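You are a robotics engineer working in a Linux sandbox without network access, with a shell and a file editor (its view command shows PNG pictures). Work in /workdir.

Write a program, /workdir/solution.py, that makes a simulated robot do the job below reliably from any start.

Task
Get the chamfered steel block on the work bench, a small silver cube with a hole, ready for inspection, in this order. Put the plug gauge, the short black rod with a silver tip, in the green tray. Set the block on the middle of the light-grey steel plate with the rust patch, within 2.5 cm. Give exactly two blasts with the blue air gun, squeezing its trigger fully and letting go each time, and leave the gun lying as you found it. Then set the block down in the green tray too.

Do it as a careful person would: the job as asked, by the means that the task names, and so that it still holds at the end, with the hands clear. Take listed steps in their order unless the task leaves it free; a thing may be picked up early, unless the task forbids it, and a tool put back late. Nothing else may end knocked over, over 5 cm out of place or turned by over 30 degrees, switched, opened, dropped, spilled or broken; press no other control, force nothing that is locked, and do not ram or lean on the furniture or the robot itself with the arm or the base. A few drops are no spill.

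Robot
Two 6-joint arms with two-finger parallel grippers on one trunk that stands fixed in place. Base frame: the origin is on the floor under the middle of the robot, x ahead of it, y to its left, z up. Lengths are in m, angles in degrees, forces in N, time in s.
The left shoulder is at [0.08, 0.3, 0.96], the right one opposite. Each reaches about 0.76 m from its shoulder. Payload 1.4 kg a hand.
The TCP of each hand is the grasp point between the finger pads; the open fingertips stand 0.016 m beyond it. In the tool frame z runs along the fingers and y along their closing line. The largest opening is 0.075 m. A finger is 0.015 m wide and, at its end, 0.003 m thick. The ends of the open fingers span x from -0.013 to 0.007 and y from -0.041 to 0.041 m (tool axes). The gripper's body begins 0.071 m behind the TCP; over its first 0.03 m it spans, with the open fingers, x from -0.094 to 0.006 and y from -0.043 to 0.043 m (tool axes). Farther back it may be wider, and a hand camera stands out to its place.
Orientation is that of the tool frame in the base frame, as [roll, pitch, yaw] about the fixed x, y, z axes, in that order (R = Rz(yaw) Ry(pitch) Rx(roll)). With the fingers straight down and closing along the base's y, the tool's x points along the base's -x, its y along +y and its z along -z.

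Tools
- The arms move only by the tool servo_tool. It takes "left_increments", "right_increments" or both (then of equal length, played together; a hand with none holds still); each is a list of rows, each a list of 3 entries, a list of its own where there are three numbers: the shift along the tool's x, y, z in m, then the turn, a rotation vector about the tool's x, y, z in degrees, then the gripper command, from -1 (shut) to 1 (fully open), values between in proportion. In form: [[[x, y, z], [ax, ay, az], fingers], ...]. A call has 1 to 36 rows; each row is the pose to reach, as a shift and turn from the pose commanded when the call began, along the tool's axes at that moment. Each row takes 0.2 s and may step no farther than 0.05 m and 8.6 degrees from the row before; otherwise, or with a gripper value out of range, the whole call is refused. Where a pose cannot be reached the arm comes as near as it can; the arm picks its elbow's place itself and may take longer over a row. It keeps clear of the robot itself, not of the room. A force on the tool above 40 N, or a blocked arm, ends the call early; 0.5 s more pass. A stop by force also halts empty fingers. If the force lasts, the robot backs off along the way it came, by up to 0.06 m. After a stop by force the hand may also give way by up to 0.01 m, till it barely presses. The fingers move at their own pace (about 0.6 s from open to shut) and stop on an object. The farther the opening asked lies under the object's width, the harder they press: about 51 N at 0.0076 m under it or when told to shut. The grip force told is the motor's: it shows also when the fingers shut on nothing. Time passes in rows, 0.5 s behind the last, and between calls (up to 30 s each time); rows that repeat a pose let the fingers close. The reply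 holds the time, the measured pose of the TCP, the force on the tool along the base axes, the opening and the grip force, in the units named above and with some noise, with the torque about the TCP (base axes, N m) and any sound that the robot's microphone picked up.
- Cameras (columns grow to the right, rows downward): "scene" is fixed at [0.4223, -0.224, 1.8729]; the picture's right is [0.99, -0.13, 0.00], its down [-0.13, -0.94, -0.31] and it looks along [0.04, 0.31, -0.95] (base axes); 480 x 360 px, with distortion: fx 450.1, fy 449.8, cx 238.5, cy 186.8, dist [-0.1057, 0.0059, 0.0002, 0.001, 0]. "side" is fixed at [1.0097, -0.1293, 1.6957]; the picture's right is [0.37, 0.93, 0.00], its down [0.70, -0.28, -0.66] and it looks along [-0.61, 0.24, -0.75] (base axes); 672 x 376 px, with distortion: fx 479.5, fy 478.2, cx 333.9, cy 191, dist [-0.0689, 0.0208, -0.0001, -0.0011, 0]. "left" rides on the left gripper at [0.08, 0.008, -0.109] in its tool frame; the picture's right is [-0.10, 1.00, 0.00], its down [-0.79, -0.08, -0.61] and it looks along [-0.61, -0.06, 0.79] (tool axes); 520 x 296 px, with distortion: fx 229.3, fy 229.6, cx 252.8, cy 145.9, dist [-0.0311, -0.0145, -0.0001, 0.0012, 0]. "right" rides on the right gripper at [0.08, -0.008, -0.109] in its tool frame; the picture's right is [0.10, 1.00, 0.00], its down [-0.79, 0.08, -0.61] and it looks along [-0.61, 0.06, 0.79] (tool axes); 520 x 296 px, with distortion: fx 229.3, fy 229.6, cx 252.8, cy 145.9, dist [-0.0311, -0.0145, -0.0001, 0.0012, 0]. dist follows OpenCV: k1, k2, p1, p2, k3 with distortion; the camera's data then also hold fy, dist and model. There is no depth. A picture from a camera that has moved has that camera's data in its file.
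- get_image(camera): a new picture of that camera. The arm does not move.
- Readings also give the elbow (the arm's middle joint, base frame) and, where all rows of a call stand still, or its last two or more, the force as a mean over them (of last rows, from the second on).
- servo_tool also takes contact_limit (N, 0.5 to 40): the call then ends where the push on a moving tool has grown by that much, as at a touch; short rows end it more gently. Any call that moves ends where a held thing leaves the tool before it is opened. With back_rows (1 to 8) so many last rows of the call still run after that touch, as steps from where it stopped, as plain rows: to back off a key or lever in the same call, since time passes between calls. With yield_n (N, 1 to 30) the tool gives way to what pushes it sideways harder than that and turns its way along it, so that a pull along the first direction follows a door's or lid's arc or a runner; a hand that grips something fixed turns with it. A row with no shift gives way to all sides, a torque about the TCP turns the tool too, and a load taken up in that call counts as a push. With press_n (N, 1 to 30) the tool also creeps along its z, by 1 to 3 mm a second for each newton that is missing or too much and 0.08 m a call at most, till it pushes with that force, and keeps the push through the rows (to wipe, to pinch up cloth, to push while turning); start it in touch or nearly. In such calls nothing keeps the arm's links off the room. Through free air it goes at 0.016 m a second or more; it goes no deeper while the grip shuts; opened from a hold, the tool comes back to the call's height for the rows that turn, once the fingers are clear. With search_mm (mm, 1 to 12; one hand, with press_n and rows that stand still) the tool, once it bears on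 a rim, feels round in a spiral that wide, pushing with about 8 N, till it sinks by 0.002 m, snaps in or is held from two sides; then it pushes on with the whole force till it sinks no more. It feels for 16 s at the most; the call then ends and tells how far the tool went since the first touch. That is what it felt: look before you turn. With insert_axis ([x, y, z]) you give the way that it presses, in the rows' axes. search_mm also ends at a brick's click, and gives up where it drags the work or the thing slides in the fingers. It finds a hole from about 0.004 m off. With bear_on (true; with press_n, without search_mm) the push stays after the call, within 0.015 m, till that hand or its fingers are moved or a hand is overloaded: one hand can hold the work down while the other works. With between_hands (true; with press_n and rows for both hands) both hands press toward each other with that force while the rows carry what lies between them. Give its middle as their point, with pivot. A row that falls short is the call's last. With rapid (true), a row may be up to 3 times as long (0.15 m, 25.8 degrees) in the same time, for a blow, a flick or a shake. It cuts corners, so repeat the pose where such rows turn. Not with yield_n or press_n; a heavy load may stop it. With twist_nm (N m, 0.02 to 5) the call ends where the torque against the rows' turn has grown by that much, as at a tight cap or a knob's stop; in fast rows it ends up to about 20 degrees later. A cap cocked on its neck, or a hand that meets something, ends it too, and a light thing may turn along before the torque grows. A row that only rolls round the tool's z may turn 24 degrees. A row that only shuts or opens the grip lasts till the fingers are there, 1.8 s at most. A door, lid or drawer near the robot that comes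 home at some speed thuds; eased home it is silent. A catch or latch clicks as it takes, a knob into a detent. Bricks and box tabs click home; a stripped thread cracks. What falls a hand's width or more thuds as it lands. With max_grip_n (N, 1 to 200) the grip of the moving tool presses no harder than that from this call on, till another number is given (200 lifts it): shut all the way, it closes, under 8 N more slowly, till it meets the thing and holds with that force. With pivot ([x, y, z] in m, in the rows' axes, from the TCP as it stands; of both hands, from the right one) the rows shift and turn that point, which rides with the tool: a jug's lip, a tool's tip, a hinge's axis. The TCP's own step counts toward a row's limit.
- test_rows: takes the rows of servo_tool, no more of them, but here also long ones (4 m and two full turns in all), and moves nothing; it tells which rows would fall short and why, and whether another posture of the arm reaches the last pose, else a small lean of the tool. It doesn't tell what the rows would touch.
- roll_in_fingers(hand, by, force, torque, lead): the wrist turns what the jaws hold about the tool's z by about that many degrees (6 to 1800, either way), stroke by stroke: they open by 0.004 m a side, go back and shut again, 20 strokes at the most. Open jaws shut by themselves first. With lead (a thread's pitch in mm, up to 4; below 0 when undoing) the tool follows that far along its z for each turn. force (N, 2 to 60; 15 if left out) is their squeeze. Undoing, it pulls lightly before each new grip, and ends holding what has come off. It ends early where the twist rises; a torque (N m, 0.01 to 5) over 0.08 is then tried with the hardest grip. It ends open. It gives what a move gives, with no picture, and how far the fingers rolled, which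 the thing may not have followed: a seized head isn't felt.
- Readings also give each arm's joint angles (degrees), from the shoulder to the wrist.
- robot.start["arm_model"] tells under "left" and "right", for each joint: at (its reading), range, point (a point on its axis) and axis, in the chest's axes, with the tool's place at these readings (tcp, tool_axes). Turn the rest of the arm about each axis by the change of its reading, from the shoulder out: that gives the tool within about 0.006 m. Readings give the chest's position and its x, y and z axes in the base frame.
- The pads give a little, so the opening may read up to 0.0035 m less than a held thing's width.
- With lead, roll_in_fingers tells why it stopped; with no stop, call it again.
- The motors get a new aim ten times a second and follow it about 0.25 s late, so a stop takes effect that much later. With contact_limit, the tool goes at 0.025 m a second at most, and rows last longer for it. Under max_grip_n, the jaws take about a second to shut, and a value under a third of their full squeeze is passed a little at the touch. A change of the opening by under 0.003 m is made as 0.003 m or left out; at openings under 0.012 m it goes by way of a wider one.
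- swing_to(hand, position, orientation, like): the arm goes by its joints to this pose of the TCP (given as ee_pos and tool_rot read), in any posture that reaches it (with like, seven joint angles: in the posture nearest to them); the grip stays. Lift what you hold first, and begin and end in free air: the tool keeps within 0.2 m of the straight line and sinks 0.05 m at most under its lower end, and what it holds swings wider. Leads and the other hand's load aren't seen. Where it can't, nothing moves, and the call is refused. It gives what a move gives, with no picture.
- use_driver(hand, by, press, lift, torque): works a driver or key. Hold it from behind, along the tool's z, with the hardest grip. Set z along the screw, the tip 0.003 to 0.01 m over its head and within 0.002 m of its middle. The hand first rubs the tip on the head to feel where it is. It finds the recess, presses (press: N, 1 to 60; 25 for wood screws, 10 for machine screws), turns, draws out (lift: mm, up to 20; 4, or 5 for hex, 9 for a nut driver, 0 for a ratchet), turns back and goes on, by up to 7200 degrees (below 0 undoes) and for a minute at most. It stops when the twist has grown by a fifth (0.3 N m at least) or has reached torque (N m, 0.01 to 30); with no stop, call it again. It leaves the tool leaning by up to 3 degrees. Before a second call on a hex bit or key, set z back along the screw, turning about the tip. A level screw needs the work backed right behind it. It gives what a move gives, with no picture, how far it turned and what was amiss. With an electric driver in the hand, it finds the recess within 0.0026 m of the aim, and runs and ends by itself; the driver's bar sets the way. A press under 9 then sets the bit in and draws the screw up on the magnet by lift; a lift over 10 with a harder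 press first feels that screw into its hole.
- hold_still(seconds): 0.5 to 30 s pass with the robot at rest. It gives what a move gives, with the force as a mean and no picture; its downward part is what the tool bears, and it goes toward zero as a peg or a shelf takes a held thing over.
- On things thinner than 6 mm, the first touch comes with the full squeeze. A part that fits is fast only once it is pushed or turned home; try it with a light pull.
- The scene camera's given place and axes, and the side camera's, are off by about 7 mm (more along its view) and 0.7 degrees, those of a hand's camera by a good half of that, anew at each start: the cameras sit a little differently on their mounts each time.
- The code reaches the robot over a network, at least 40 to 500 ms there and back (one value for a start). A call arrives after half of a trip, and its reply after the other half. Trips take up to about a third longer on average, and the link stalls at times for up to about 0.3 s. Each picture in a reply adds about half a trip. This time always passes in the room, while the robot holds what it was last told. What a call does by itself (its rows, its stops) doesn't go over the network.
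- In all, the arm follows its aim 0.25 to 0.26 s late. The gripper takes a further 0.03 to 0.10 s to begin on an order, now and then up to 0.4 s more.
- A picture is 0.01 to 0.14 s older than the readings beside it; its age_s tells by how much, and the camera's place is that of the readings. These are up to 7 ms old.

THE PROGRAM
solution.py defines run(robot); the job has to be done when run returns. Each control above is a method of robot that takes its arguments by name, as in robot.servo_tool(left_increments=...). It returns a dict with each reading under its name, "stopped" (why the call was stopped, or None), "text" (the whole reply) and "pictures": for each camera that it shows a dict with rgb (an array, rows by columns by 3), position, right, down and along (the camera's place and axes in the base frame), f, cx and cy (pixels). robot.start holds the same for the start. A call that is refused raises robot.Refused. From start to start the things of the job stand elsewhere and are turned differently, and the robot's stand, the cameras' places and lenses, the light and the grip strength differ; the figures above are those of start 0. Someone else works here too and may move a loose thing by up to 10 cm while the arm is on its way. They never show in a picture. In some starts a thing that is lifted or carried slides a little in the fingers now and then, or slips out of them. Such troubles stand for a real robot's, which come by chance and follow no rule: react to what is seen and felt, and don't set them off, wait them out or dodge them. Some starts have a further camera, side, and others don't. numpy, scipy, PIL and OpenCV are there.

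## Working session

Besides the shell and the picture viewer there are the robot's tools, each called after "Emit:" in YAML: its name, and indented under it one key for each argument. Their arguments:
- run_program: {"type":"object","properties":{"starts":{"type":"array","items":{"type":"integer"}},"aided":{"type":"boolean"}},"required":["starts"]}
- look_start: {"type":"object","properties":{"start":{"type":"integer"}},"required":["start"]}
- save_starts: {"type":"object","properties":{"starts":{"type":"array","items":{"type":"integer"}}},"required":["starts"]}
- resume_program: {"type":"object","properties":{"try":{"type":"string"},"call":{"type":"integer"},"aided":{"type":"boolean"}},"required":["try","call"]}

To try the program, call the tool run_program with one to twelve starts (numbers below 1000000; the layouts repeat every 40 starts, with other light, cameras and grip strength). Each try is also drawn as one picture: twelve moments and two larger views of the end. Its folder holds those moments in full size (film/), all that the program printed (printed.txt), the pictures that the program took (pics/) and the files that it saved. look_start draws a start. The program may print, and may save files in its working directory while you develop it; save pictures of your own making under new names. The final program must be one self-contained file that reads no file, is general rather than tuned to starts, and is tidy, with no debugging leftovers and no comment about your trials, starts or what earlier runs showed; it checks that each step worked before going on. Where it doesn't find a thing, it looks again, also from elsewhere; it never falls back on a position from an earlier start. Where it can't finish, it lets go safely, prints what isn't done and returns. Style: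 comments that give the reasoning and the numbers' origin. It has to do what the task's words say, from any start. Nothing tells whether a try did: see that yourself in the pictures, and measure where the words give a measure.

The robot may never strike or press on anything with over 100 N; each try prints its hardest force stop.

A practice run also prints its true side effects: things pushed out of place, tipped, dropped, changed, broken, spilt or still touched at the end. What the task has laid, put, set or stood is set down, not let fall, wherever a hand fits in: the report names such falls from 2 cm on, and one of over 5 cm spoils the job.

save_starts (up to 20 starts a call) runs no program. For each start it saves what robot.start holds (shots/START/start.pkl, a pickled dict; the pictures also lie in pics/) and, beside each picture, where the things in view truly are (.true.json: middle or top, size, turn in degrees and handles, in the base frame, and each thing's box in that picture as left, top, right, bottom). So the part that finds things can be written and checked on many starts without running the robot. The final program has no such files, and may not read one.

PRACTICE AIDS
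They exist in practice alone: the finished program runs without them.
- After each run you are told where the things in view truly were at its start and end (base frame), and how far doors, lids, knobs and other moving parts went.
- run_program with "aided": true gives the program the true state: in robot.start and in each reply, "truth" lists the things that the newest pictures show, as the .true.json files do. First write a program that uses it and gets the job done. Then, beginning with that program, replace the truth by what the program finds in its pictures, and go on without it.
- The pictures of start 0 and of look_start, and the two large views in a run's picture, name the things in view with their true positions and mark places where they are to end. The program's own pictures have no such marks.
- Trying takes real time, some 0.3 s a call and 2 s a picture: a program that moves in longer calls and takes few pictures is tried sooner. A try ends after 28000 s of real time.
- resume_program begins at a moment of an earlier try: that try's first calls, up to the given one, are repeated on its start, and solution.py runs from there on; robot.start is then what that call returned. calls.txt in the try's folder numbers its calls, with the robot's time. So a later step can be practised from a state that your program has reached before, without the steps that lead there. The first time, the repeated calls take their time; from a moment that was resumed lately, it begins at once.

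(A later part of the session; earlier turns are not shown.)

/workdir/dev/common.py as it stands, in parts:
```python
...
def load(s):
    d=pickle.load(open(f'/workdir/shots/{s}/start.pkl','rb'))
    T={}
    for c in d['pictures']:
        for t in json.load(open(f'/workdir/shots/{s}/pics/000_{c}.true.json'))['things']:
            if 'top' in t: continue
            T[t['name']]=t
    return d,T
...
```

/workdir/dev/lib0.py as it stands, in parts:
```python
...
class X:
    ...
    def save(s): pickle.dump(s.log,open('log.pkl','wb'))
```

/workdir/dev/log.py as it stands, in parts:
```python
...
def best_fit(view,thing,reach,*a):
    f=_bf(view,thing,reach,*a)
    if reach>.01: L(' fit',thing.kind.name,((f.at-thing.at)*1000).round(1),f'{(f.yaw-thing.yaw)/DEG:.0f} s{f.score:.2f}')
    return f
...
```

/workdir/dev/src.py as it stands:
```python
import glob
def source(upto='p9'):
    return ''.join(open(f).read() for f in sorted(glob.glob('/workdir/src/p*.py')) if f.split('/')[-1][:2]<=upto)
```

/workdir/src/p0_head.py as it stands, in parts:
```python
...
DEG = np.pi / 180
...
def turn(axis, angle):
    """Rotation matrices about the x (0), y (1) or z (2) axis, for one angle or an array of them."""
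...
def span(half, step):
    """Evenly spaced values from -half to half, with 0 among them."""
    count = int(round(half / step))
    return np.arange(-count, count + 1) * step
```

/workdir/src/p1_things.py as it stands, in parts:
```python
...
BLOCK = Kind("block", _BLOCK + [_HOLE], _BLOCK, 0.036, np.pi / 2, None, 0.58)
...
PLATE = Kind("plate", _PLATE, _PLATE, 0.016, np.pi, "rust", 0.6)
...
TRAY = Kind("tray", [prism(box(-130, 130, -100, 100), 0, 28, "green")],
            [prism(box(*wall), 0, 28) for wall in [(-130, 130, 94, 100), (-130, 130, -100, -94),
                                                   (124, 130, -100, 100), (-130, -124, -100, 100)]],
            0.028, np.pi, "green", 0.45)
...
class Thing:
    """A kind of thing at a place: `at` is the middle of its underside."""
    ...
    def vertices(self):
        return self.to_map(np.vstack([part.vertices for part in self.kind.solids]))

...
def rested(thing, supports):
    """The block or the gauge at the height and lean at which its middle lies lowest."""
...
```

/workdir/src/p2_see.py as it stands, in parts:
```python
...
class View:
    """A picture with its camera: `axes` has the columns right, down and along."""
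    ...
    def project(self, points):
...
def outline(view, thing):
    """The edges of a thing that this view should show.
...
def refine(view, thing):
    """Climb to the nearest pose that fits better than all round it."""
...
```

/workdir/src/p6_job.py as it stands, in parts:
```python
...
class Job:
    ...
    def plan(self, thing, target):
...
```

Emit:
run_program:
  starts: [84,90,109,68,71,72,74,79]

```text
start 84: the program ran to its end; ended at 219 s after 153 calls; force stops 0; side effects: none; picture: runs/034_start84/film.png
truly, at the start (base frame, m): plug gauge middle [0.608, 0.099, 0.925], turned 135.0 degrees; green tray middle [0.793, 0.163, 0.914], turned 134.0 degrees; chamfered steel block middle [0.654, -0.132, 0.918], turned 149.0 degrees; steel plate middle [0.608, 0.099, 0.908], turned -135.0 degrees; blue air gun trigger middle [0.499, -0.046, 0.91], turned to -0.0 degrees (shut 0.0, open 14.0); green tray top [0.793, 0.163, 0.902], turned 133.0 degrees; air blow gun middle [0.465, -0.033, 0.911], turned -49.0 degrees
truly, at the end (base frame, m): plug gauge middle [0.72, 0.177, 0.912], turned 159.0 degrees; green tray middle [0.793, 0.163, 0.914], turned 134.0 degrees; chamfered steel block middle [0.596, 0.091, 0.934], turned 127.0 degrees; steel plate middle [0.608, 0.099, 0.908], turned -135.0 degrees; blue air gun trigger middle [0.496, -0.052, 0.91], turned to -0.0 degrees (shut 0.0, open 14.0); green tray top [0.793, 0.163, 0.902], turned 133.0 degrees; air blow gun middle [0.463, -0.038, 0.911], turned -50.0 degrees
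truly, parts that move: blue air gun trigger turns from 0 (shut) to 14 (open) degrees: -0 at the start, -0 to 14 on the way, -0 at the end; vice jaw slides from -30 (shut) to 52 (open) mm: 0 at the start, 0 to 0 on the way, 0 at the end; vice crank turns from 0 (shut) to 360 (open) degrees: 0 at the start, 0 to 0 on the way, 0 at the end
Stopped, because no hand can take the block to the tray. Not done: block into the tray.

start 90: the program ran to its end; ended at 346 s after 248 calls; force stops 0; side effects: none; picture: runs/034_start90/film.png
truly, at the start (base frame, m): plug gauge middle [0.61, 0.0, 0.925], turned 180.0 degrees; green tray middle [0.64, 0.204, 0.914], turned -11.0 degrees; chamfered steel block middle [0.807, -0.112, 0.918], turned -129.0 degrees; steel plate middle [0.61, 0.0, 0.908], turned -90.0 degrees; blue air gun trigger middle [0.636, -0.18, 0.91], turned to -0.0 degrees (shut 0.0, open 14.0); green tray top [0.64, 0.204, 0.902], turned -12.0 degrees; air blow gun middle [0.603, -0.195, 0.911], turned -4.0 degrees; scrap tin middle [0.59, 0.48, 0.93], turned -180.0 degrees; steel slug middle [0.59, 0.499, 0.908], turned -180.0 degrees; steel slug middle [0.609, 0.48, 0.908], turned 180.0 degrees; wire brush middle [0.68, 0.66, 0.92], turned -100.0 degrees
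truly, at the end (base frame, m): plug gauge middle [0.634, 0.167, 0.912], turned 166.0 degrees; green tray middle [0.64, 0.204, 0.914], turned -11.0 degrees; chamfered steel block middle [0.633, 0.234, 0.922], turned -96.0 degrees; steel plate middle [0.61, 0.0, 0.908], turned -90.0 degrees; blue air gun trigger middle [0.631, -0.183, 0.91], turned to -0.0 degrees (shut 0.0, open 14.0); green tray top [0.64, 0.204, 0.902], turned -12.0 degrees; scrap tin middle [0.59, 0.48, 0.93], turned -180.0 degrees; steel slug middle [0.59, 0.499, 0.908], turned -180.0 degrees; steel slug middle [0.609, 0.48, 0.908], turned 180.0 degrees; air blow gun middle [0.597, -0.196, 0.911], turned -6.0 degrees; wire brush middle [0.68, 0.66, 0.92], turned -100.0 degrees
truly, parts that move: blue air gun trigger turns from 0 (shut) to 14 (open) degrees: -0 at the start, -0 to 14 on the way, -0 at the end; vice jaw slides from -30 (shut) to 52 (open) mm: 0 at the start, 0 to 0 on the way, 0 at the end; vice crank turns from 0 (shut) to 360 (open) degrees: 0 at the start, 0 to 0 on the way, 0 at the end
Done: the plug gauge and the block are in the tray, and two blasts were given.

start 109: the program ran to its end; ended at 307 s after 224 calls; force stops 0; side effects: none; picture: runs/034_start109/film.png
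truly, at the start (base frame, m): plug gauge middle [0.61, 0.0, 0.925], turned 180.0 degrees; green tray middle [0.647, 0.209, 0.914], turned -23.0 degrees; chamfered steel block middle [0.798, -0.074, 0.918], turned -151.0 degrees; steel plate middle [0.61, 0.0, 0.908], turned -90.0 degrees; blue air gun trigger middle [0.636, -0.18, 0.91], turned to -0.0 degrees (shut 0.0, open 14.0); green tray top [0.647, 0.209, 0.902], turned -24.0 degrees; steel slug middle [0.571, 0.48, 0.908], turned 180.0 degrees; steel slug middle [0.59, 0.461, 0.908], turned 180.0 degrees; air blow gun middle [0.603, -0.195, 0.911], turned -4.0 degrees; scrap tin middle [0.59, 0.48, 0.93], turned -180.0 degrees; steel slug middle [0.59, 0.499, 0.908], turned -180.0 degrees; steel slug middle [0.609, 0.48, 0.908], turned 180.0 degrees; wire brush middle [0.68, 0.66, 0.92], turned -100.0 degrees; vice jaw middle [0.838, 0.36, 0.943], slid to 0.0 (shut -0.03, open 0.052)
truly, at the end (base frame, m): plug gauge middle [0.634, 0.174, 0.912], turned 156.0 degrees; green tray middle [0.647, 0.209, 0.914], turned -23.0 degrees; chamfered steel block middle [0.649, 0.236, 0.922], turned -96.0 degrees; steel plate middle [0.61, 0.0, 0.908], turned -90.0 degrees; blue air gun trigger middle [0.633, -0.184, 0.91], turned to -0.0 degrees (shut 0.0, open 14.0); green tray top [0.647, 0.209, 0.902], turned -24.0 degrees; steel slug middle [0.571, 0.48, 0.908], turned 180.0 degrees; scrap tin middle [0.59, 0.48, 0.93], turned -180.0 degrees; steel slug middle [0.59, 0.461, 0.908], turned 180.0 degrees; steel slug middle [0.59, 0.499, 0.908], turned -180.0 degrees; steel slug middle [0.609, 0.48, 0.908], turned 180.0 degrees; air blow gun middle [0.599, -0.195, 0.911], turned -10.0 degrees; wire brush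 middle [0.68, 0.66, 0.92], turned -100.0 degrees
truly, parts that move: blue air gun trigger turns from 0 (shut) to 14 (open) degrees: -0 at the start, -0 to 14 on the way, -0 at the end; vice jaw slides from -30 (shut) to 52 (open) mm: 0 at the start, 0 to 0 on the way, 0 at the end; vice crank turns from 0 (shut) to 360 (open) degrees: 0 at the start, 0 to 0 on the way, 0 at the end
Done: the plug gauge and the block are in the tray, and two blasts were given.

start 68: the program ran to its end; ended at 291 s after 197 calls; force stops 0; side effects: none; picture: runs/034_start68/film.png
truly, at the start (base frame, m): plug gauge middle [0.51, -0.05, 0.925], turned 180.0 degrees; green tray middle [0.551, 0.125, 0.914], turned 4.0 degrees; chamfered steel block middle [0.627, -0.045, 0.918], turned 44.0 degrees; steel plate middle [0.51, -0.05, 0.908], turned -90.0 degrees; blue air gun trigger middle [0.536, -0.23, 0.91], turned to -0.0 degrees (shut 0.0, open 14.0); green tray top [0.551, 0.125, 0.902], turned 3.0 degrees; steel slug middle [0.471, 0.43, 0.908], turned 180.0 degrees; steel slug middle [0.49, 0.411, 0.908], turned 180.0 degrees; scrap tin middle [0.49, 0.43, 0.93], turned -180.0 degrees; steel slug middle [0.49, 0.449, 0.908], turned -180.0 degrees; air blow gun middle [0.503, -0.245, 0.911], turned -4.0 degrees; wire brush middle [0.58, 0.61, 0.92], turned -100.0 degrees; vice jaw middle [0.738, 0.31, 0.943], slid to 0.0 (shut -0.03, open 0.052)
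truly, at the end (base frame, m): plug gauge middle [0.597, 0.087, 0.912], turned 179.0 degrees; green tray middle [0.551, 0.125, 0.914], turned 4.0 degrees; chamfered steel block middle [0.495, 0.086, 0.922], turned 65.0 degrees; steel plate middle [0.51, -0.05, 0.908], turned -90.0 degrees; blue air gun trigger middle [0.531, -0.229, 0.91], turned to -0.0 degrees (shut 0.0, open 14.0); green tray top [0.551, 0.125, 0.902], turned 3.0 degrees; steel slug middle [0.471, 0.43, 0.908], turned 180.0 degrees; scrap tin middle [0.49, 0.43, 0.93], turned -180.0 degrees; steel slug middle [0.49, 0.411, 0.908], turned 180.0 degrees; steel slug middle [0.49, 0.449, 0.908], turned -180.0 degrees; air blow gun middle [0.497, -0.242, 0.911], turned -7.0 degrees; wire brush middle [0.58, 0.61, 0.92], turned -100.0 degrees; vice jaw middle [0.738, 0.31, 0.943], slid to 0.0 (shut -0.03, open 0.052)
truly, parts that move: blue air gun trigger turns from 0 (shut) to 14 (open) degrees: -0 at the start, -0 to 14 on the way, -0 at the end; vice jaw slides from -30 (shut) to 52 (open) mm: 0 at the start, 0 to 0 on the way, 0 at the end; vice crank turns from 0 (shut) to 360 (open) degrees: 0 at the start, 0 to 0 on the way, 0 at the end
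Looking again: stopped in row 1 (left hand): the held thing left the tool; the commanded pose is now the measured one
Looking again: the block isn't where it was
Done: the plug gauge and the block are in the tray, and two blasts were given.

start 71: the program ran to its end; ended at 322 s after 214 calls; force stops 0; side effects: block done tipped; picture: runs/034_start71/film.png
truly, at the start (base frame, m): plug gauge middle [0.61, 0.0, 0.925], turned 180.0 degrees; green tray middle [0.636, 0.19, 0.914], turned 177.0 degrees; chamfered steel block middle [0.651, -0.123, 0.918], turned 166.0 degrees; steel plate middle [0.61, 0.0, 0.908], turned -90.0 degrees; blue air gun trigger middle [0.636, -0.18, 0.91], turned to -0.0 degrees (shut 0.0, open 14.0); green tray top [0.636, 0.19, 0.902], turned 176.0 degrees; steel slug middle [0.571, 0.48, 0.908], turned 180.0 degrees; steel slug middle [0.59, 0.461, 0.908], turned 180.0 degrees; air blow gun middle [0.603, -0.195, 0.911], turned -4.0 degrees; scrap tin middle [0.59, 0.48, 0.93], turned -180.0 degrees; steel slug middle [0.59, 0.499, 0.908], turned -180.0 degrees; steel slug middle [0.609, 0.48, 0.908], turned 180.0 degrees; wire brush middle [0.68, 0.66, 0.92], turned -100.0 degrees; vice jaw middle [0.838, 0.36, 0.943], slid to 0.0 (shut -0.03, open 0.052)
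truly, at the end (base frame, m): plug gauge middle [0.638, 0.151, 0.912], turned 175.0 degrees; green tray middle [0.636, 0.19, 0.914], turned 177.0 degrees; chamfered steel block middle [0.595, 0.071, 0.928], turned -90.0 degrees; steel plate middle [0.61, 0.0, 0.908], turned -90.0 degrees; blue air gun trigger middle [0.63, -0.182, 0.91], turned to -0.0 degrees (shut 0.0, open 14.0); green tray top [0.636, 0.19, 0.902], turned 176.0 degrees; steel slug middle [0.571, 0.48, 0.908], turned 180.0 degrees; scrap tin middle [0.59, 0.48, 0.93], turned -180.0 degrees; steel slug middle [0.59, 0.461, 0.908], turned 180.0 degrees; steel slug middle [0.59, 0.499, 0.908], turned -180.0 degrees; steel slug middle [0.609, 0.48, 0.908], turned 180.0 degrees; air blow gun middle [0.596, -0.196, 0.911], turned -6.0 degrees; wire brush middle [0.68, 0.66, 0.92], turned -100.0 degrees
truly, parts that move: blue air gun trigger turns from 0 (shut) to 14 (open) degrees: -0 at the start, -0 to 14 on the way, -0 at the end; vice jaw slides from -30 (shut) to 52 (open) mm: 0 at the start, 0 to 0 on the way, 0 at the end; vice crank turns from 0 (shut) to 360 (open) degrees: 0 at the start, 0 to 0 on the way, 0 at the end
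Looking again: stopped in row 2 (left hand): the held thing left the tool; the commanded pose is now the measured one
Looking again: stopped in row 3 (left hand): the held thing left the tool; the commanded pose is now the measured one
Stopped, because the block is nowhere to be seen. Not done: block into the tray.

start 72: the program ran to its end; ended at 196 s after 164 calls; force stops 0; side effects: none; picture: runs/034_start72/film.png
truly, at the start (base frame, m): plug gauge middle [0.56, 0.05, 0.925], turned 180.0 degrees; green tray middle [0.615, 0.234, 0.914], turned 0.0 degrees; chamfered steel block middle [0.679, -0.071, 0.918], turned 37.0 degrees; steel plate middle [0.56, 0.05, 0.908], turned -90.0 degrees; blue air gun trigger middle [0.586, -0.13, 0.91], turned to -0.0 degrees (shut 0.0, open 14.0); green tray top [0.615, 0.234, 0.902], turned -1.0 degrees; air blow gun middle [0.553, -0.145, 0.911], turned -4.0 degrees; steel slug middle [0.54, 0.511, 0.908], turned 180.0 degrees; steel slug middle [0.521, 0.53, 0.908], turned 180.0 degrees; scrap tin middle [0.54, 0.53, 0.93], turned -180.0 degrees; steel slug middle [0.559, 0.53, 0.908], turned 180.0 degrees; steel slug middle [0.54, 0.549, 0.908], turned -180.0 degrees; vice jaw middle [0.788, 0.41, 0.943], slid to 0.0 (shut -0.03, open 0.052); wire brush middle [0.63, 0.71, 0.92], turned -100.0 degrees
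truly, at the end (base frame, m): plug gauge middle [0.665, 0.188, 0.912], turned 167.0 degrees; green tray middle [0.615, 0.234, 0.914], turned 0.0 degrees; chamfered steel block middle [0.561, 0.195, 0.922], turned 77.0 degrees; steel plate middle [0.56, 0.05, 0.908], turned -90.0 degrees; blue air gun trigger middle [0.586, -0.136, 0.91], turned to -0.0 degrees (shut 0.0, open 14.0); green tray top [0.615, 0.234, 0.902], turned -1.0 degrees; steel slug middle [0.521, 0.53, 0.908], turned 180.0 degrees; steel slug middle [0.54, 0.511, 0.908], turned 180.0 degrees; scrap tin middle [0.54, 0.53, 0.93], turned -180.0 degrees; steel slug middle [0.54, 0.549, 0.908], turned -180.0 degrees; steel slug middle [0.559, 0.53, 0.908], turned 180.0 degrees; air blow gun middle [0.551, -0.146, 0.911], turned -11.0 degrees; wire brush middle [0.63, 0.71, 0.92], turned -100.0 degrees; vice jaw middle [0.788, 0.41, 0.943], slid to 0.0 (shut -0.03, open 0.052)
truly, parts that move: blue air gun trigger turns from 0 (shut) to 14 (open) degrees: -0 at the start, -0 to 14 on the way, -0 at the end; vice jaw slides from -30 (shut) to 52 (open) mm: 0 at the start, 0 to 0 on the way, 0 at the end; vice crank turns from 0 (shut) to 360 (open) degrees: 0 at the start, 0 to 0 on the way, 0 at the end
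Done: the plug gauge and the block are in the tray, and two blasts were given.

start 74: the program ran to its end; ended at 261 s after 194 calls; force stops 0; side effects: none; picture: runs/034_start74/film.png
truly, at the start (base frame, m): plug gauge middle [0.56, -0.05, 0.925], turned -180.0 degrees; green tray middle [0.61, 0.142, 0.914], turned 8.0 degrees; chamfered steel block middle [0.678, -0.107, 0.918], turned -17.0 degrees; steel plate middle [0.56, -0.05, 0.908], turned -90.0 degrees; blue air gun trigger middle [0.586, -0.23, 0.91], turned to -0.0 degrees (shut 0.0, open 14.0); green tray top [0.61, 0.142, 0.902], turned 7.0 degrees; steel slug middle [0.521, 0.43, 0.908], turned 180.0 degrees; scrap tin middle [0.54, 0.43, 0.93], turned -180.0 degrees; steel slug middle [0.54, 0.449, 0.908], turned -180.0 degrees; steel slug middle [0.559, 0.43, 0.908], turned 180.0 degrees; air blow gun middle [0.553, -0.245, 0.911], turned -4.0 degrees; wire brush middle [0.63, 0.61, 0.92], turned -100.0 degrees; vice jaw middle [0.788, 0.31, 0.943], slid to 0.0 (shut -0.03, open 0.052)
truly, at the end (base frame, m): plug gauge middle [0.659, 0.132, 0.912], turned 166.0 degrees; green tray middle [0.61, 0.142, 0.914], turned 8.0 degrees; chamfered steel block middle [0.561, 0.099, 0.922], turned 81.0 degrees; steel plate middle [0.56, -0.05, 0.908], turned -90.0 degrees; blue air gun trigger middle [0.58, -0.229, 0.91], turned to -0.0 degrees (shut 0.0, open 14.0); green tray top [0.61, 0.142, 0.902], turned 7.0 degrees; steel slug middle [0.521, 0.43, 0.908], turned 180.0 degrees; scrap tin middle [0.54, 0.43, 0.93], turned -180.0 degrees; steel slug middle [0.54, 0.449, 0.908], turned -180.0 degrees; steel slug middle [0.559, 0.43, 0.908], turned 180.0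 degrees; air blow gun middle [0.546, -0.242, 0.911], turned -7.0 degrees; wire brush middle [0.63, 0.61, 0.92], turned -100.0 degrees
truly, parts that move: blue air gun trigger turns from 0 (shut) to 14 (open) degrees: -0 at the start, -0 to 14 on the way, -0 at the end; vice jaw slides from -30 (shut) to 52 (open) mm: 0 at the start, 0 to 0 on the way, 0 at the end; vice crank turns from 0 (shut) to 360 (open) degrees: 0 at the start, 0 to 0 on the way, 0 at the end
Looking again: stopped in row 1 (left hand): the held thing left the tool; the commanded pose is now the measured one
Done: the plug gauge and the block are in the tray, and two blasts were given.

start 79: the program ran to its end; ended at 290 s after 191 calls; force stops 0; side effects: none; picture: runs/034_start79/film.png
truly, at the start (base frame, m): plug gauge middle [0.56, 0.05, 0.925], turned 180.0 degrees; green tray middle [0.61, 0.225, 0.914], turned -180.0 degrees; chamfered steel block middle [0.693, 0.009, 0.918], turned 133.0 degrees; steel plate middle [0.56, 0.05, 0.908], turned -90.0 degrees; blue air gun trigger middle [0.586, -0.13, 0.91], turned to -0.0 degrees (shut 0.0, open 14.0); green tray top [0.61, 0.225, 0.902], turned 179.0 degrees; air blow gun middle [0.553, -0.145, 0.911], turned -4.0 degrees; steel slug middle [0.521, 0.53, 0.908], turned 180.0 degrees; scrap tin middle [0.54, 0.53, 0.93], turned -180.0 degrees; steel slug middle [0.559, 0.53, 0.908], turned 180.0 degrees; steel slug middle [0.54, 0.549, 0.908], turned -180.0 degrees; vice jaw middle [0.788, 0.41, 0.943], slid to 0.0 (shut -0.03, open 0.052); wire brush middle [0.63, 0.71, 0.92], turned -100.0 degrees
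truly, at the end (base frame, m): plug gauge middle [0.642, 0.19, 0.912], turned 168.0 degrees; green tray middle [0.61, 0.225, 0.914], turned -180.0 degrees; chamfered steel block middle [0.551, 0.194, 0.922], turned 168.0 degrees; steel plate middle [0.56, 0.05, 0.908], turned -90.0 degrees; blue air gun trigger middle [0.581, -0.136, 0.91], turned to -0.0 degrees (shut 0.0, open 14.0); green tray top [0.61, 0.225, 0.902], turned 179.0 degrees; steel slug middle [0.521, 0.53, 0.908], turned 180.0 degrees; scrap tin middle [0.54, 0.53, 0.93], turned -180.0 degrees; steel slug middle [0.54, 0.549, 0.908], turned -180.0 degrees; steel slug middle [0.559, 0.53, 0.908], turned 180.0 degrees; air blow gun middle [0.547, -0.148, 0.911], turned -9.0 degrees; wire brush middle [0.63, 0.71, 0.92], turned -100.0 degrees
truly, parts that move: blue air gun trigger turns from 0 (shut) to 14 (open) degrees: -0 at the start, -0 to 14 on the way, -0 at the end; vice jaw slides from -30 (shut) to 52 (open) mm: 0 at the start, 0 to 0 on the way, 0 at the end; vice crank turns from 0 (shut) to 360 (open) degrees: 0 at the start, 0 to 0 on the way, 0 at the end
Looking again: stopped in row 1 (right hand): the arm was blocked; the commanded pose is now the measured one
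Done: the plug gauge and the block are in the tray, and two blasts were given.
```

```bash
cd /workdir/dev; python3 rep.py 34; grep -E 'PLAN|SURVEY|down|!!' ../runs/034_start84/log.txt | cut -c1-250; echo; grep -v jl ../runs/034_start71/log.txt | awk '/PLAN block tray/{p=1} p' | grep -v -E 'look|fit' | cut -c1-230 | head -60
```

```text
034_start79 [p>t l c1.0 t35] 0.81 0.77 op15.0 1^43 1^47 2^45 2^41 F0.76/1 dz-1.2 [b>p r c6.3 t58] 0.59 0.40 F0.77/1 op42.2 !! put stopped in row 1 (right hand): the arm was blocked; the commanded pose is now the m dz-0.2 [b>p r c2.6 t55] 0.66 0.44 F0.64/2 op41.8 2^35 2^35 1^37 F0.74/1 dz-0.5 [GUN right tilt 35 head 35] 0.70 0.62 ab1.00/0 <click> op36.7 <click> op36.0 [b>t l c0.9 t35] 0.80 0.72 op41.8 1^45 1^46 1^45 1^44 F0.81/1 dz-2.0 gunyaw ['355'] ['349']
034_start72 [p>t l c1.0 t40] 0.77 0.76 op15.0 1^43 1^51 1^42 1^45 F0.49/3 dz-0.3 [b>p r c4.1 t48] 0.56 0.52 Fnone op42.1 1^38 2^39 2^31 2^32 F0.86/1 dz-0.7 [GUN right tilt 35 head 35] 0.71 0.67 ab0.98/1 <click> op36.8 <click> op37.3 [b>t l c0.8 t35] 0.69 0.57 op41.9 5^41 5^45 5^44 3^44 F0.68/11 dz-0.7 gunyaw ['354'] ['348']
034_start109 [p>t l c2.0 t48] 0.81 0.78 op14.5 2^42 2^49 1^41 1^43 F0.75/3 dz-0.8 [NONE] [DRAG right tilt 84 xz [ 0.34 -0.88 -0.34] way [-48. -13.  -0.]] 0.71 0.65 dz1.6 [NONE] [DRAG right tilt 68 xz [-0.25  0.91 -0.32] way [-48. -13.  -0.]] 0.80 0.65 dz-3.4 [b>p r c2.3 t52] 0.56 0.47 Fnone op41.8 1^39 1^41 5^38 F0.87/1 dz3.6 [GUN right tilt 40 head 35] 0.65 0.60 ab0.98/0 <click> op36.5 <click> op37.2 [b>t l c1.9 t48] 0.58 0.45 Fnone op41.8 2^44 1^48 2^42 2^43 2^38 F0.76/1 dz-1.3 gunyaw ['355'] ['349']
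034_start68 [p>t l c1.0 t35] 0.81 0.79 op15.2 29^45 !! put stopped in row 1 (left hand): the held thing left the tool; the commanded pose is n [p>t l c1.0 t40] 0.72 0.71 op16.8 2^42 3^42 3^41 2^41 F0.67/2 dz-1.9 [b>p r c1.1 t44] 0.19 ab0.22/15 !! put the block isn't where it was [b>p r c1.1 t40] 0.71 0.63 op41.9 1^33 1^37 1^35 F0.86/1 dz0.8 [GUN right tilt 30 head 35] 0.72 0.73 ab1.00/0 <click> op38.2 <click> op38.4 [b>t l c0.8 t35] 0.73 0.66 op41.9 3^41 4^41 4^46 2^44 F0.74/1 dz-1.2 gunyaw ['353'] ['350']
034_start74 [p>t l c1.5 t44] 0.50 F0.87/0 0.56 op14.8 !! put stopped in row 1 (left hand): the held thing left the tool; the commanded pose is n [p>t l c1.4 t40] 0.62 0.55 op17.0 3^63 3^49 2^49 2^38 F0.76/1 dz-2.0 [b>p r c4.1 t52] 0.45 F0.89/0 0.42 F0.68/1 op42.2 1^31 1^33 1^34 F0.91/0 dz0.6 [GUN right tilt 35 head 35] 0.71 0.69 ab1.00/1 <click> op37.4 <click> op36.6 [b>t l c1.2 t44] 0.59 0.44 F0.66/1 op41.8 2^42 1^41 5^45 5^44 F0.80/2 dz-0.8 gunyaw ['354'] ['351']
034_start90 [p>t l c1.8 t48] 0.75 0.69 op14.7 0^43 1^45 1^45 3^42 F0.81/1 dz-1.1 [NONE] [DRAG right tilt 82 xz [-0.16  0.93 -0.34] way [-50.   0.  -0.]] 0.77 0.59 dz1.9 [NONE] [DRAG right tilt 70 xz [ 0.27 -0.91 -0.32] way [-50.  -0.  -0.]] 0.75 0.72 dz-1.6 [NONE] [DRAG right tilt 62 xz [-0.29  0.91 -0.3 ] way [-50.  -1.  -0.]] 0.78 0.72 dz-3.5 [b>p r c2.8 t55] 0.53 0.50 F0.77/1 op42.0 0^38 0^38 0^37 Fnone dz-0.2 [GUN right tilt 44 head 35] 0.61 0.60 ab1.01/1 <click> op36.5 <click> op37.5 [b>t l c1.8 t48] 0.61 0.42 F0.73/1 op41.8 1^42 1^47 2^44 1^45 2^36 F0.79/3 dz-1.2 gunyaw ['355'] ['353']
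034_start84 [p>t l c15.3 t52] 0.72 LOOKFAIL 0.68 ab1.00/0 op14.7 8^45 0^51 0^65 2^57 8^56 F0.80/2 dz0.8 [b>p r c5.4 t55] 0.58 0.45 F0.69/1 op41.9 1^38 1^39 1^34 1^33 1^35 1^32 1^28 1^30 1^30 1^30 1^29 1^29 F0.61/2 dz3.6 [GUN right tilt 30 head 35] 0.72 0.70 ab1.00/1 <click> op37.5 <click> op37.3 [NONE] !! put no hand can take the block to the tray gunyaw ['310'] ['309']
034_start71 [p>t l c1.8 t48] 0.73 0.75 op14.7 4^45 1^42 1^47 1^42 F0.80/1 dz-1.8 [b>p r c2.9 t48] 0.56 0.47 F0.68/0 op42.0 0^41 1^31 1^45 F0.89/0 dz0.2 [GUN right tilt 44 head 35] 0.65 0.62 ab1.00/0 <click> op36.6 <click> op36.0 [b>t l c2.2 t48] 0.55 LOOKFAIL 0.39 F0.61/1 op41.7 !! put stopped in row 2 (left hand): the held thing left the tool; the commanded pose is n [b>t l c1.7 t44] 0.67 LOOKFAIL 0.46 F0.63/1 op41.7 0^43 !! put stopped in row 3 (left hand): the held thing left the tool; the commanded pose is n Fnone Fnone Fnone Fnone Fnone LOOKFAIL Fnone Fnone !! survey the block is nowhere to be seen gunyaw ['356'] ['353']
SURVEY plate [608. 105. 900.] 135 s0.81 | tray [792. 174. 900.] 135 s0.78 | air gun [469. -29. 900.] 310 s0.77 | plug gauge [608. 105. 916.] 316 s0.80 | block [ 659. -123.  900.] 62 s0.87
PLAN plug gauge tray left cost 15.3 tilt 52 grasp [-13.  13.  17.] spot [60. 45.  4.] swing 25 open 55
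 down l t82.6 at [702.5 189.6 922.8] tilt 52.7 lead [ -4.   1. -12.] op 14.7  dz 0.8
SURVEY plate [608. 104. 900.] 135 s0.81 | tray [792. 174. 900.] 135 s0.76 | air gun [469. -29. 900.] 310 s0.77 | plug gauge [720. 186. 904.] 342 s0.90 | block [ 659. -123.  900.] 62 s0.87
PLAN block plate right cost 5.4 tilt 55 grasp [-2. -3. 30.] spot [-0.  8. 16.] swing -18 open 75
 down r t160.9 at [597.4  94.7 951.1] tilt 56.6 lead [ -3.  -5. -16.] op 41.9  dz 3.6
SURVEY plate [608. 105. 900.] 135 s0.81 | tray [792. 174. 900.] 135 s0.75 | air gun [469. -29. 900.] 310 s0.77 | plug gauge [720. 186. 904.] 342 s0.91 | block [597.  98. 916.] 37 s0.85
SURVEY plate [608. 105. 900.] 135 s0.82 | tray [792. 174. 900.] 136 s0.76 | air gun [466. -34. 900.] 309 s0.78 | plug gauge [720. 186. 904.] 341 s0.91 | block [597.  98. 916.] 37 s0.85
PLAN block tray None
!! put no hand can take the block to the tray

PLAN block tray left cost 2.2 tilt 48 grasp [-3.  3. 26.] spot [ 15. -30.   4.] swing 35 open 75
  move l t177.3 at [ 568.8   46.8 1038.4] tilt 48.9 lead [ 1. -2. -4.] op 74.7  err [-2.2  1.2  8.4] 1.0
  move l t178.3 at [ 572.5   45.8 1002.8] tilt 48.0 lead [-1. -3. -5.] op 74.7  err [1.5 0.2 0.7] 0.2
  move l t181.5 at [591.6  24.9 968.4] tilt 47.4 lead [ 3. -3. -3.] op 74.7  err [-2.9  0.7 -1.9] 0.7
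 FIND block block [619.   1. 916.] 139 s0.61 gap 1
  move l t185.2 at [605.7  14.9 958.3] tilt 48.4 lead [ 1. -2. -4.] op 74.7  err [ 1.7 -0.8  0.8] 0.5
  move l t186.3 at [611.1   9.6 950.4] tilt 48.1 lead [ 0. -2. -5.] op 74.7  err [ 0.8 -0.4  1.3] 0.2
  move l t187.4 at [613.9   5.5 940.4] tilt 47.9 lead [ 2. -2. -3.] op 74.7  err [-1.7  0.3 -1.6] 0.2
 fingers 0 l t190.3 at [616.    4.8 941.8] tilt 48.0 lead [-0. -1. -5.] op 41.7  56.5 
  move l t191.2 at [611.2   7.5 942.8] tilt 47.9 lead [-4.  0.  8.] op 41.7  err [ -4.8   2.7 -13. ] 0.1
  move l t192.0 at [603.8  10.3 943.8] tilt 46.1 lead [-2. -1. 21.] op 41.7  err [-12.3   5.5 -13. ] 1.9
  move l t193.1 at [601.7  12.4 944.9] tilt 45.6 lead [ 3. -3. 34.] op 41.7  err [-14.3   7.6 -12.9] 2.4
  move l t195.1 at [607.    8.5 976.5] tilt 50.0 lead [0. 0. 0.] op 0.0 stopped in row 2 (left hand): the held thing left the tool; the commanded pose is now the measured one err [-9.   3.7 17.7] 2.1
!! put stopped in row 2 (left hand): the held thing left the tool; the commanded pose is now the measured one
 fingers 0.022 l t197.7 at [607.5   9.2 976. ] tilt 49.9 lead [-1. -1.  0.] op 21.9  0.1 
  move l t199.0 at [ 600.    12.3 1015.3] tilt 49.5 lead [-1. -0.  6.] op 21.9  err [-7.5  3.1 -5.7] 0.4
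  move l t199.9 at [ 599.1   14.2 1019.1] tilt 49.4 lead [-1. -1.  8.] op 21.9  err [-8.3  5.  -1.9] 0.5
 fingers 0.075 l t202.3 at [ 598.5   14.  1026. ] tilt 50.0 lead [-0. -1.  1.] op 74.7  0.0 
  move l t206.4 at [ 342.2  400.7 1049.7] tilt 14.4 lead [-0.  1.  2.] op 74.7  err [ 0.3 -1.9 -0.3] 0.7
SURVEY plate [613.   3. 900.] -1 s0.89 | tray [639. 194. 900.] 177 s0.80 | air gun [ 599. -192.  900.] 353 s0.73 | plug gauge [642. 156. 904.] -4 s0.88 | block [600.  13. 916.] 51 s0.79
PLAN block tray left cost 1.7 tilt 44 grasp [-3.  3. 26.] spot [ 15. -30.   4.] swing 32 open 75
  move l t212.0 at [ 546.7   56.4 1037.8] tilt 44.2 lead [ 4. -4. -8.] op 74.7  err [-4.5  3.7  7.8] 0.7
  move l t213.1 at [ 553.9   51.2 1008.4] tilt 44.8 lead [  2.  -2. -13.] op 74.7  err [ 2.8 -1.5  5.2] 0.9
  move l t216.2 at [572.4  34.5 965.9] tilt 43.4 lead [ 5. -4. -8.] op 74.7  err [-2.9  1.6 -4.9] 1.0
 FIND block block [601.  13. 916.] 57 s0.63 gap 1
  move l t220.0 at [586.9  24.  958.6] tilt 44.2 lead [ 3. -3. -9.] op 74.7  err [ 2.  -0.9  0.8] 0.3
  move l t221.2 at [591.9  19.3 950.2] tilt 44.0 lead [  2.  -3. -10.] op 74.7  err [ 0.5 -0.3  1. ] 0.2
  move l t222.2 at [596.2  15.9 939.9] tilt 43.7 lead [ 3. -3. -8.] op 74.7  err [-0.6  0.7 -2.1] 0.3
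 fingers 0 l t224.9 at [596.4  15.9 940.1] tilt 43.6 lead [ 2. -3. -8.] op 41.7  55.6 
  move l t225.8 at [595.   16.2 941.6] tilt 43.4 lead [-2. -1.  5.] op 41.7  err [ -1.3   0.3 -12.5] 0.2
  move l t226.7 at [587.4  20.6 942.5] tilt 41.7 lead [ 2. -3. 18.] op 41.7  err [ -9.    4.7 -13.1] 2.0
  move l t227.8 at [584.   22.2 943.7] tilt 41.1 lead [ 7. -6. 30.] op 41.7  err [-12.3   6.3 -12.8] 2.6
  move l t228.8 at [581.9  23.4 945.9] tilt 40.8 lead [14. -9. 42.] op 41.7  err [-14.4   7.4 -11.8] 2.9
  move l t229.9 at [587.6  20.  958.4] tilt 43.4 lead [14. -9. 44.] op 41.7  err [-8.7  4.  -1.4] 0.3
  move l t230.8 at [586.   20.7 967.1] tilt 43.9 lead [12. -8. 44.] op 41.7  err [-10.4   4.7  -0.1] 0.3
 slide 0 under 943
  move l t233.2 at [ 606.9   81.  1009.2] tilt 50.6 lead [0. 0. 0.] op 0.0 stopped in row 3 (left hand): the held thing left the tool; the commanded pose is now the measured one err [ 9.3 -8.1 42. ] 7.0
!! put stopped in row 3 (left hand): the held thing left the tool; the commanded pose is now the measured one
 fingers 0.022 l t235.4 at [ 607.    81.1 1009.3] tilt 50.6 lead [-0. -0. -0.] op 21.9  0.1 
 fingers 0.075 l t237.9 at [ 607.    81.2 1009.3] tilt 50.6 lead [-0. -0. -0.] op 75.0  0.1 
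  move l t241.5 at [ 341.7  402.4 1045.5] tilt 14.4 lead [ 0. -0.  4.] op 75.0  err [-0.2 -0.2 -4.5] 0.6
  move l t245.2 at [ 250.9  528.2 1052.8] tilt 15.6 lead [ 2.  2. -3.] op 75.0  err [-1.9 -1.6  2.8] 0.6
  move r t247.2 at [ 252.1 -528.1 1049.3] tilt 14.8 lead [-3. -2.  2.] op 75.0  err [-0.7  1.7 -0.7] 0.2
  move l t252.5 at [ 485.7   38.6 1043.6] tilt 35.1 lead [ 0. -2. -6.] op 75.0  err [1.7 3.5 3.6] 0.7
  move l t258.2 at [ 341.2  400.3 1047.5] tilt 15.1 lead [ 1.  1. -5.] op 75.0  err [-0.7 -2.3 -2.5] 0.4
 FIND block None 
  move r t263.4 at [ 482.6  -38.6 1043.5] tilt 35.5 lead [-2.  1. -2.] op 75.0  err [-1.4 -3.6  3.5] 0.9
  move r t269.3 at [ 342.4 -400.2 1046.7] tilt 14.6 lead [-2. -1.  1.] op 75.0  err [ 0.5  2.4 -3.3] 0.8
 FIND block None 
  move l t272.8 at [ 552.8  214.7 1043.5] tilt 34.8 lead [ 0. -1. -8.] op 75.0  err [0.4 1.5 3.5] 0.3
  move l t277.5 at [ 345.5  402.1 1045.3] tilt 14.9 lead [-3. -1. -3.] op 75.0  err [ 3.6 -0.5 -4.7] 0.3
 FIND block None 
  move r t281.0 at [ 549.  -215.1 1042.4] tilt 34.8 lead [ 1.  1. -1.] op 75.0  err [-3.4 -1.9  2.4] 0.4
  move r t285.9 at [ 349.1 -403.1 1046.4] tilt 15.1 lead [-6.  1.  2.] op 75.0  err [ 7.1 -0.5 -3.6] 0.4
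 FIND block None 
  move l t290.9 at [ 379.7  -81.8 1041.5] tilt 34.8 lead [-2. -2. -5.] op 75.0  err [-1.7  1.2  1.5] 0.6
  move l t297.3 at [ 339.3  400.3 1049. ] tilt 15.6 lead [ 1.  1. -4.] op 75.0  err [-2.6 -2.3 -1. ] 0.7
 FIND block None 
  move r t301.9 at [ 377.2   84.4 1043.7] tilt 35.3 lead [-2. -0. -1.] op 75.0  err [-4.2  1.4  3.7] 0.7
  move r t308.2 at [ 341.5 -401.1 1046.7] tilt 15.0 lead [-1. -2.  2.] op 75.0  err [-0.5  1.5 -3.3] 0.8
```

View /workdir/runs/034_start71/film.png

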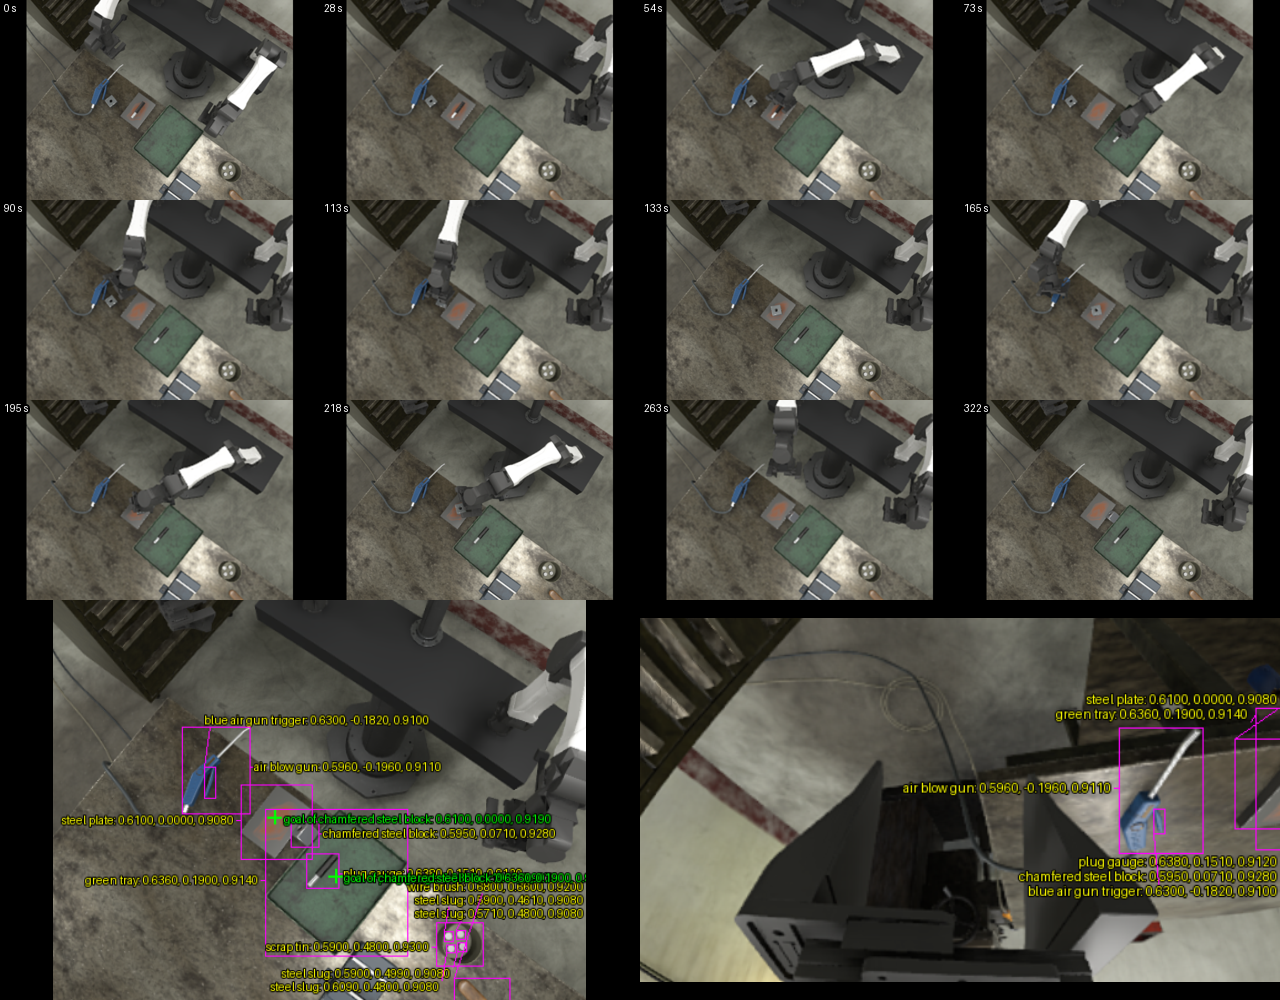

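```bash
cd /workdir/dev; cat > /tmp/slips.py <<'EOF'
import glob,re
n=0;carr={'plug':0,'block':0}
for d in sorted(glob.glob('/workdir/runs/0[0-9]*_start*')):
    try: Ls=open(d+'/log.txt').read().splitlines()
    except OSError: continue
    if int(d.split('/')[-1][:3])<10: continue
    n+=1; o=[]; plan=None; t0=None
    for i,l in enumerate(Ls):
        if l.startswith('PLAN') and 'None' not in l: plan=l.split()[1]+'>'+re.search(r'(tray|plate) (left|right)',l)[1]
        if l.startswith(' fingers 0 '):
            m=re.search(r't(\S+) at \[(.*?)\]',l); t0=float(m[1]); p0=[float(x) for x in m[2].split()]
        if l.startswith('  move') and 'left the tool' in l:
            m=re.search(r't(\S+) at \[(.*?)\]',l); p=[float(x) for x in m[2].split()]
            nx=[x for x in Ls[i:] if x.startswith('SURVEY')]
            k='plug gauge' if plan.startswith('plug') else 'block'
            r=re.search(k+r' (\[.*?\] \S+ \S+( lean\d+)?)',nx[0])[1] if nx else 'none'
            o.append(f"{plan} +{float(m[1])-t0:.1f}s moved {((p[0]-p0[0])**2+(p[1]-p0[1])**2)**.5:.0f} up {p[2]-p0[2]:.0f} -> {r}")
    if o: print(d.split('/')[-1],' || '.join(o))
print(n)
EOF
python3 /tmp/slips.py; ls ../runs/034_start71/pics | tail -30
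```

```text
012_start11 plug>tray +2.0s moved 1 up 31 -> [560.   0. 916.] -1 s0.96
012_start5 plug>tray +7.2s moved 73 up 38 -> [596.  14. 900.] -0 s0.90
012_start8 block>tray +5.0s moved 11 up 56 -> [564.  -5. 916.] 57 s0.77
013_start11 plug>tray +4.2s moved 69 up 18 -> [659.  70. 900.] 185 s0.82
013_start5 plug>tray +3.2s moved 108 up 26 -> [574. -32. 916.] 341 s0.95
018_start4 block>tray +5.3s moved 28 up 74 -> [606.  92. 916.] 49 s0.84
025_start60 block>tray +6.0s moved 122 up 56 -> [536.  -4. 908.] -5 s0.77 lean24 || block>tray +5.4s moved 8 up 79 -> [535. -10. 911.] -3 s0.71 lean31
026_start22 plug>tray +4.7s moved 133 up 28 -> [505.  55. 916.] 186 s0.78 || plug>tray +2.5s moved 2 up 28 -> [498.  54. 916.] 184 s0.76 || block>plate +5.5s moved 104 up 72 -> [507.  17. 908.] 81 s0.80 lean24
029_start22 plug>tray +5.9s moved 129 up 34 -> [531.  80. 900.] 2 s0.83
030_start22 plug>tray +3.7s moved 1 up 30 -> [499.   4. 916.] 1 s0.86
030_start38 plug>tray +3.4s moved 1 up 30 -> [554.  55. 916.] 6 s0.85 || plug>tray +2.2s moved 4 up 22 -> [553.  50. 916.] 4 s0.88
033_start55 block>plate +7.6s moved 6 up 80 -> [704. 110. 900.] 57 s0.85
034_start68 plug>tray +4.7s moved 1 up 28 -> [510. -48. 916.] 5 s0.90
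034_start71 block>tray +4.8s moved 10 up 35 -> [600.  13. 916.] 51 s0.79 || block>tray +8.3s moved 66 up 69 -> none
034_start74 plug>tray +3.3s moved 5 up 42 -> [562. -11. 916.] -5 s0.87
97
176_scene.json
176_scene.png
180_left.json
180_left.png
184_left.json
184_left.png
185_scene.json
185_scene.png
198_left.json
198_left.png
205_scene.json
205_scene.png
208_scene.json
208_scene.png
211_left.json
211_left.png
216_right.json
216_right.png
220_left.json
220_left.png
225_right.json
225_right.png
229_left.json
229_left.png
234_right.json
234_right.png
239_left.json
239_left.png
243_right.json
243_right.png
```

```bash
cd /workdir/dev; cat > t_tilt.py <<'EOF'
import json
from src import source
exec(source('p9'))
from PIL import Image
def pic(f):
    d=json.load(open(f+'.json')); d['rgb']=np.array(Image.open(f+'.png').convert('RGB')); return View(d)
v=pic('../runs/034_start71/pics/205_scene')
plate=refine(v,Thing(PLATE,np.array([.613,.003,.9]),-DEG)); tray=refine(v,Thing(TRAY,np.array([.639,.194,.9]),177*DEG))
b=Thing(BLOCK,np.array([.598,.074,.9]),0.)
c=v.project(b.at[None]+[0,0,.02])[0].astype(int)
def crop(things):
    im=cv2.resize(v.rgb[c[1]-35:c[1]+35,c[0]-35:c[0]+35],None,fx=6,fy=6,interpolation=cv2.INTER_CUBIC)
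    for t in things:
        for look,p,_ in outline(v,t):
            for q in (v.project(p)-c+35+.5)*6-.5: cv2.circle(im,tuple(q.round().astype(int)),2,(255,0,0),-1)
    return im
r=rested(b,[plate,tray]); print(r.at,np.arccos(r.lean[2,2])/DEG)
best=[]
for roll in np.arange(-90,91,5):
    L=turn(0,roll*DEG); t=Thing(BLOCK,np.array([.598,.074,.928])-L@[0,0,.018],0.,L)
    f=best_fit(v,t,.01,.001,span(6*DEG,2*DEG)); best.append(f); print(roll,round(f.score,2),((f.vertices.mean(0))*1000).round(),end=' | ')
f=max(best,key=lambda f:f.score)
h=pic('../runs/034_start71/pics/211_left')
Image.fromarray(np.vstack([np.hstack([crop([]),crop([f]),crop([refine(v,r)])]),np.pad(cv2.resize(h.rgb,None,fx=2,fy=2),((0,0),(0,220),(0,0)))])).save('/tmp/o.png')
EOF
python3 t_tilt.py
```

```text
[0.598 0.074 0.9  ] 0.0
-90 0.48 [597.  84. 928.] | -85 0.52 [597.  84. 928.] | -80 0.43 [597.  84. 928.] | -75 0.34 [597.  84. 928.] | -70 0.31 [597.  74. 928.] | -65 0.3 [597.  66. 928.] | -60 0.35 [596.  64. 928.] | -55 0.38 [597.  65. 928.] | -50 0.42 [597.  68. 928.] | -45 0.44 [597.  70. 928.] | -40 0.46 [596.  71. 928.] | -35 0.44 [596.  72. 928.] | -30 0.43 [597.  73. 928.] | -25 0.45 [598.  73. 928.] | -20 0.47 [597.  74. 928.] | -15 0.48 [597.  75. 928.] | -10 0.46 [597.  76. 928.] | -5 0.52 [597.  78. 928.] | 0 0.49 [597.  79. 928.] | 5 0.51 [597.  82. 928.] | 10 0.48 [598.  83. 928.] | 15 0.43 [597.  84. 928.] | 20 0.38 [598.  69. 928.] | 25 0.43 [598.  71. 928.] | 30 0.44 [598.  72. 928.] | 35 0.45 [597.  73. 928.] | 40 0.48 [598.  74. 928.] | 45 0.5 [597.  75. 928.] | 50 0.53 [597.  76. 928.] | 55 0.53 [597.  77. 928.] | 60 0.51 [599.  76. 928.] | 65 0.51 [596.  77. 928.] | 70 0.54 [597.  78. 928.] | 75 0.52 [597.  79. 928.] | 80 0.46 [598.  80. 928.] | 85 0.46 [597.  82. 928.] | 90 0.5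 [596.  79. 928.] | 
```

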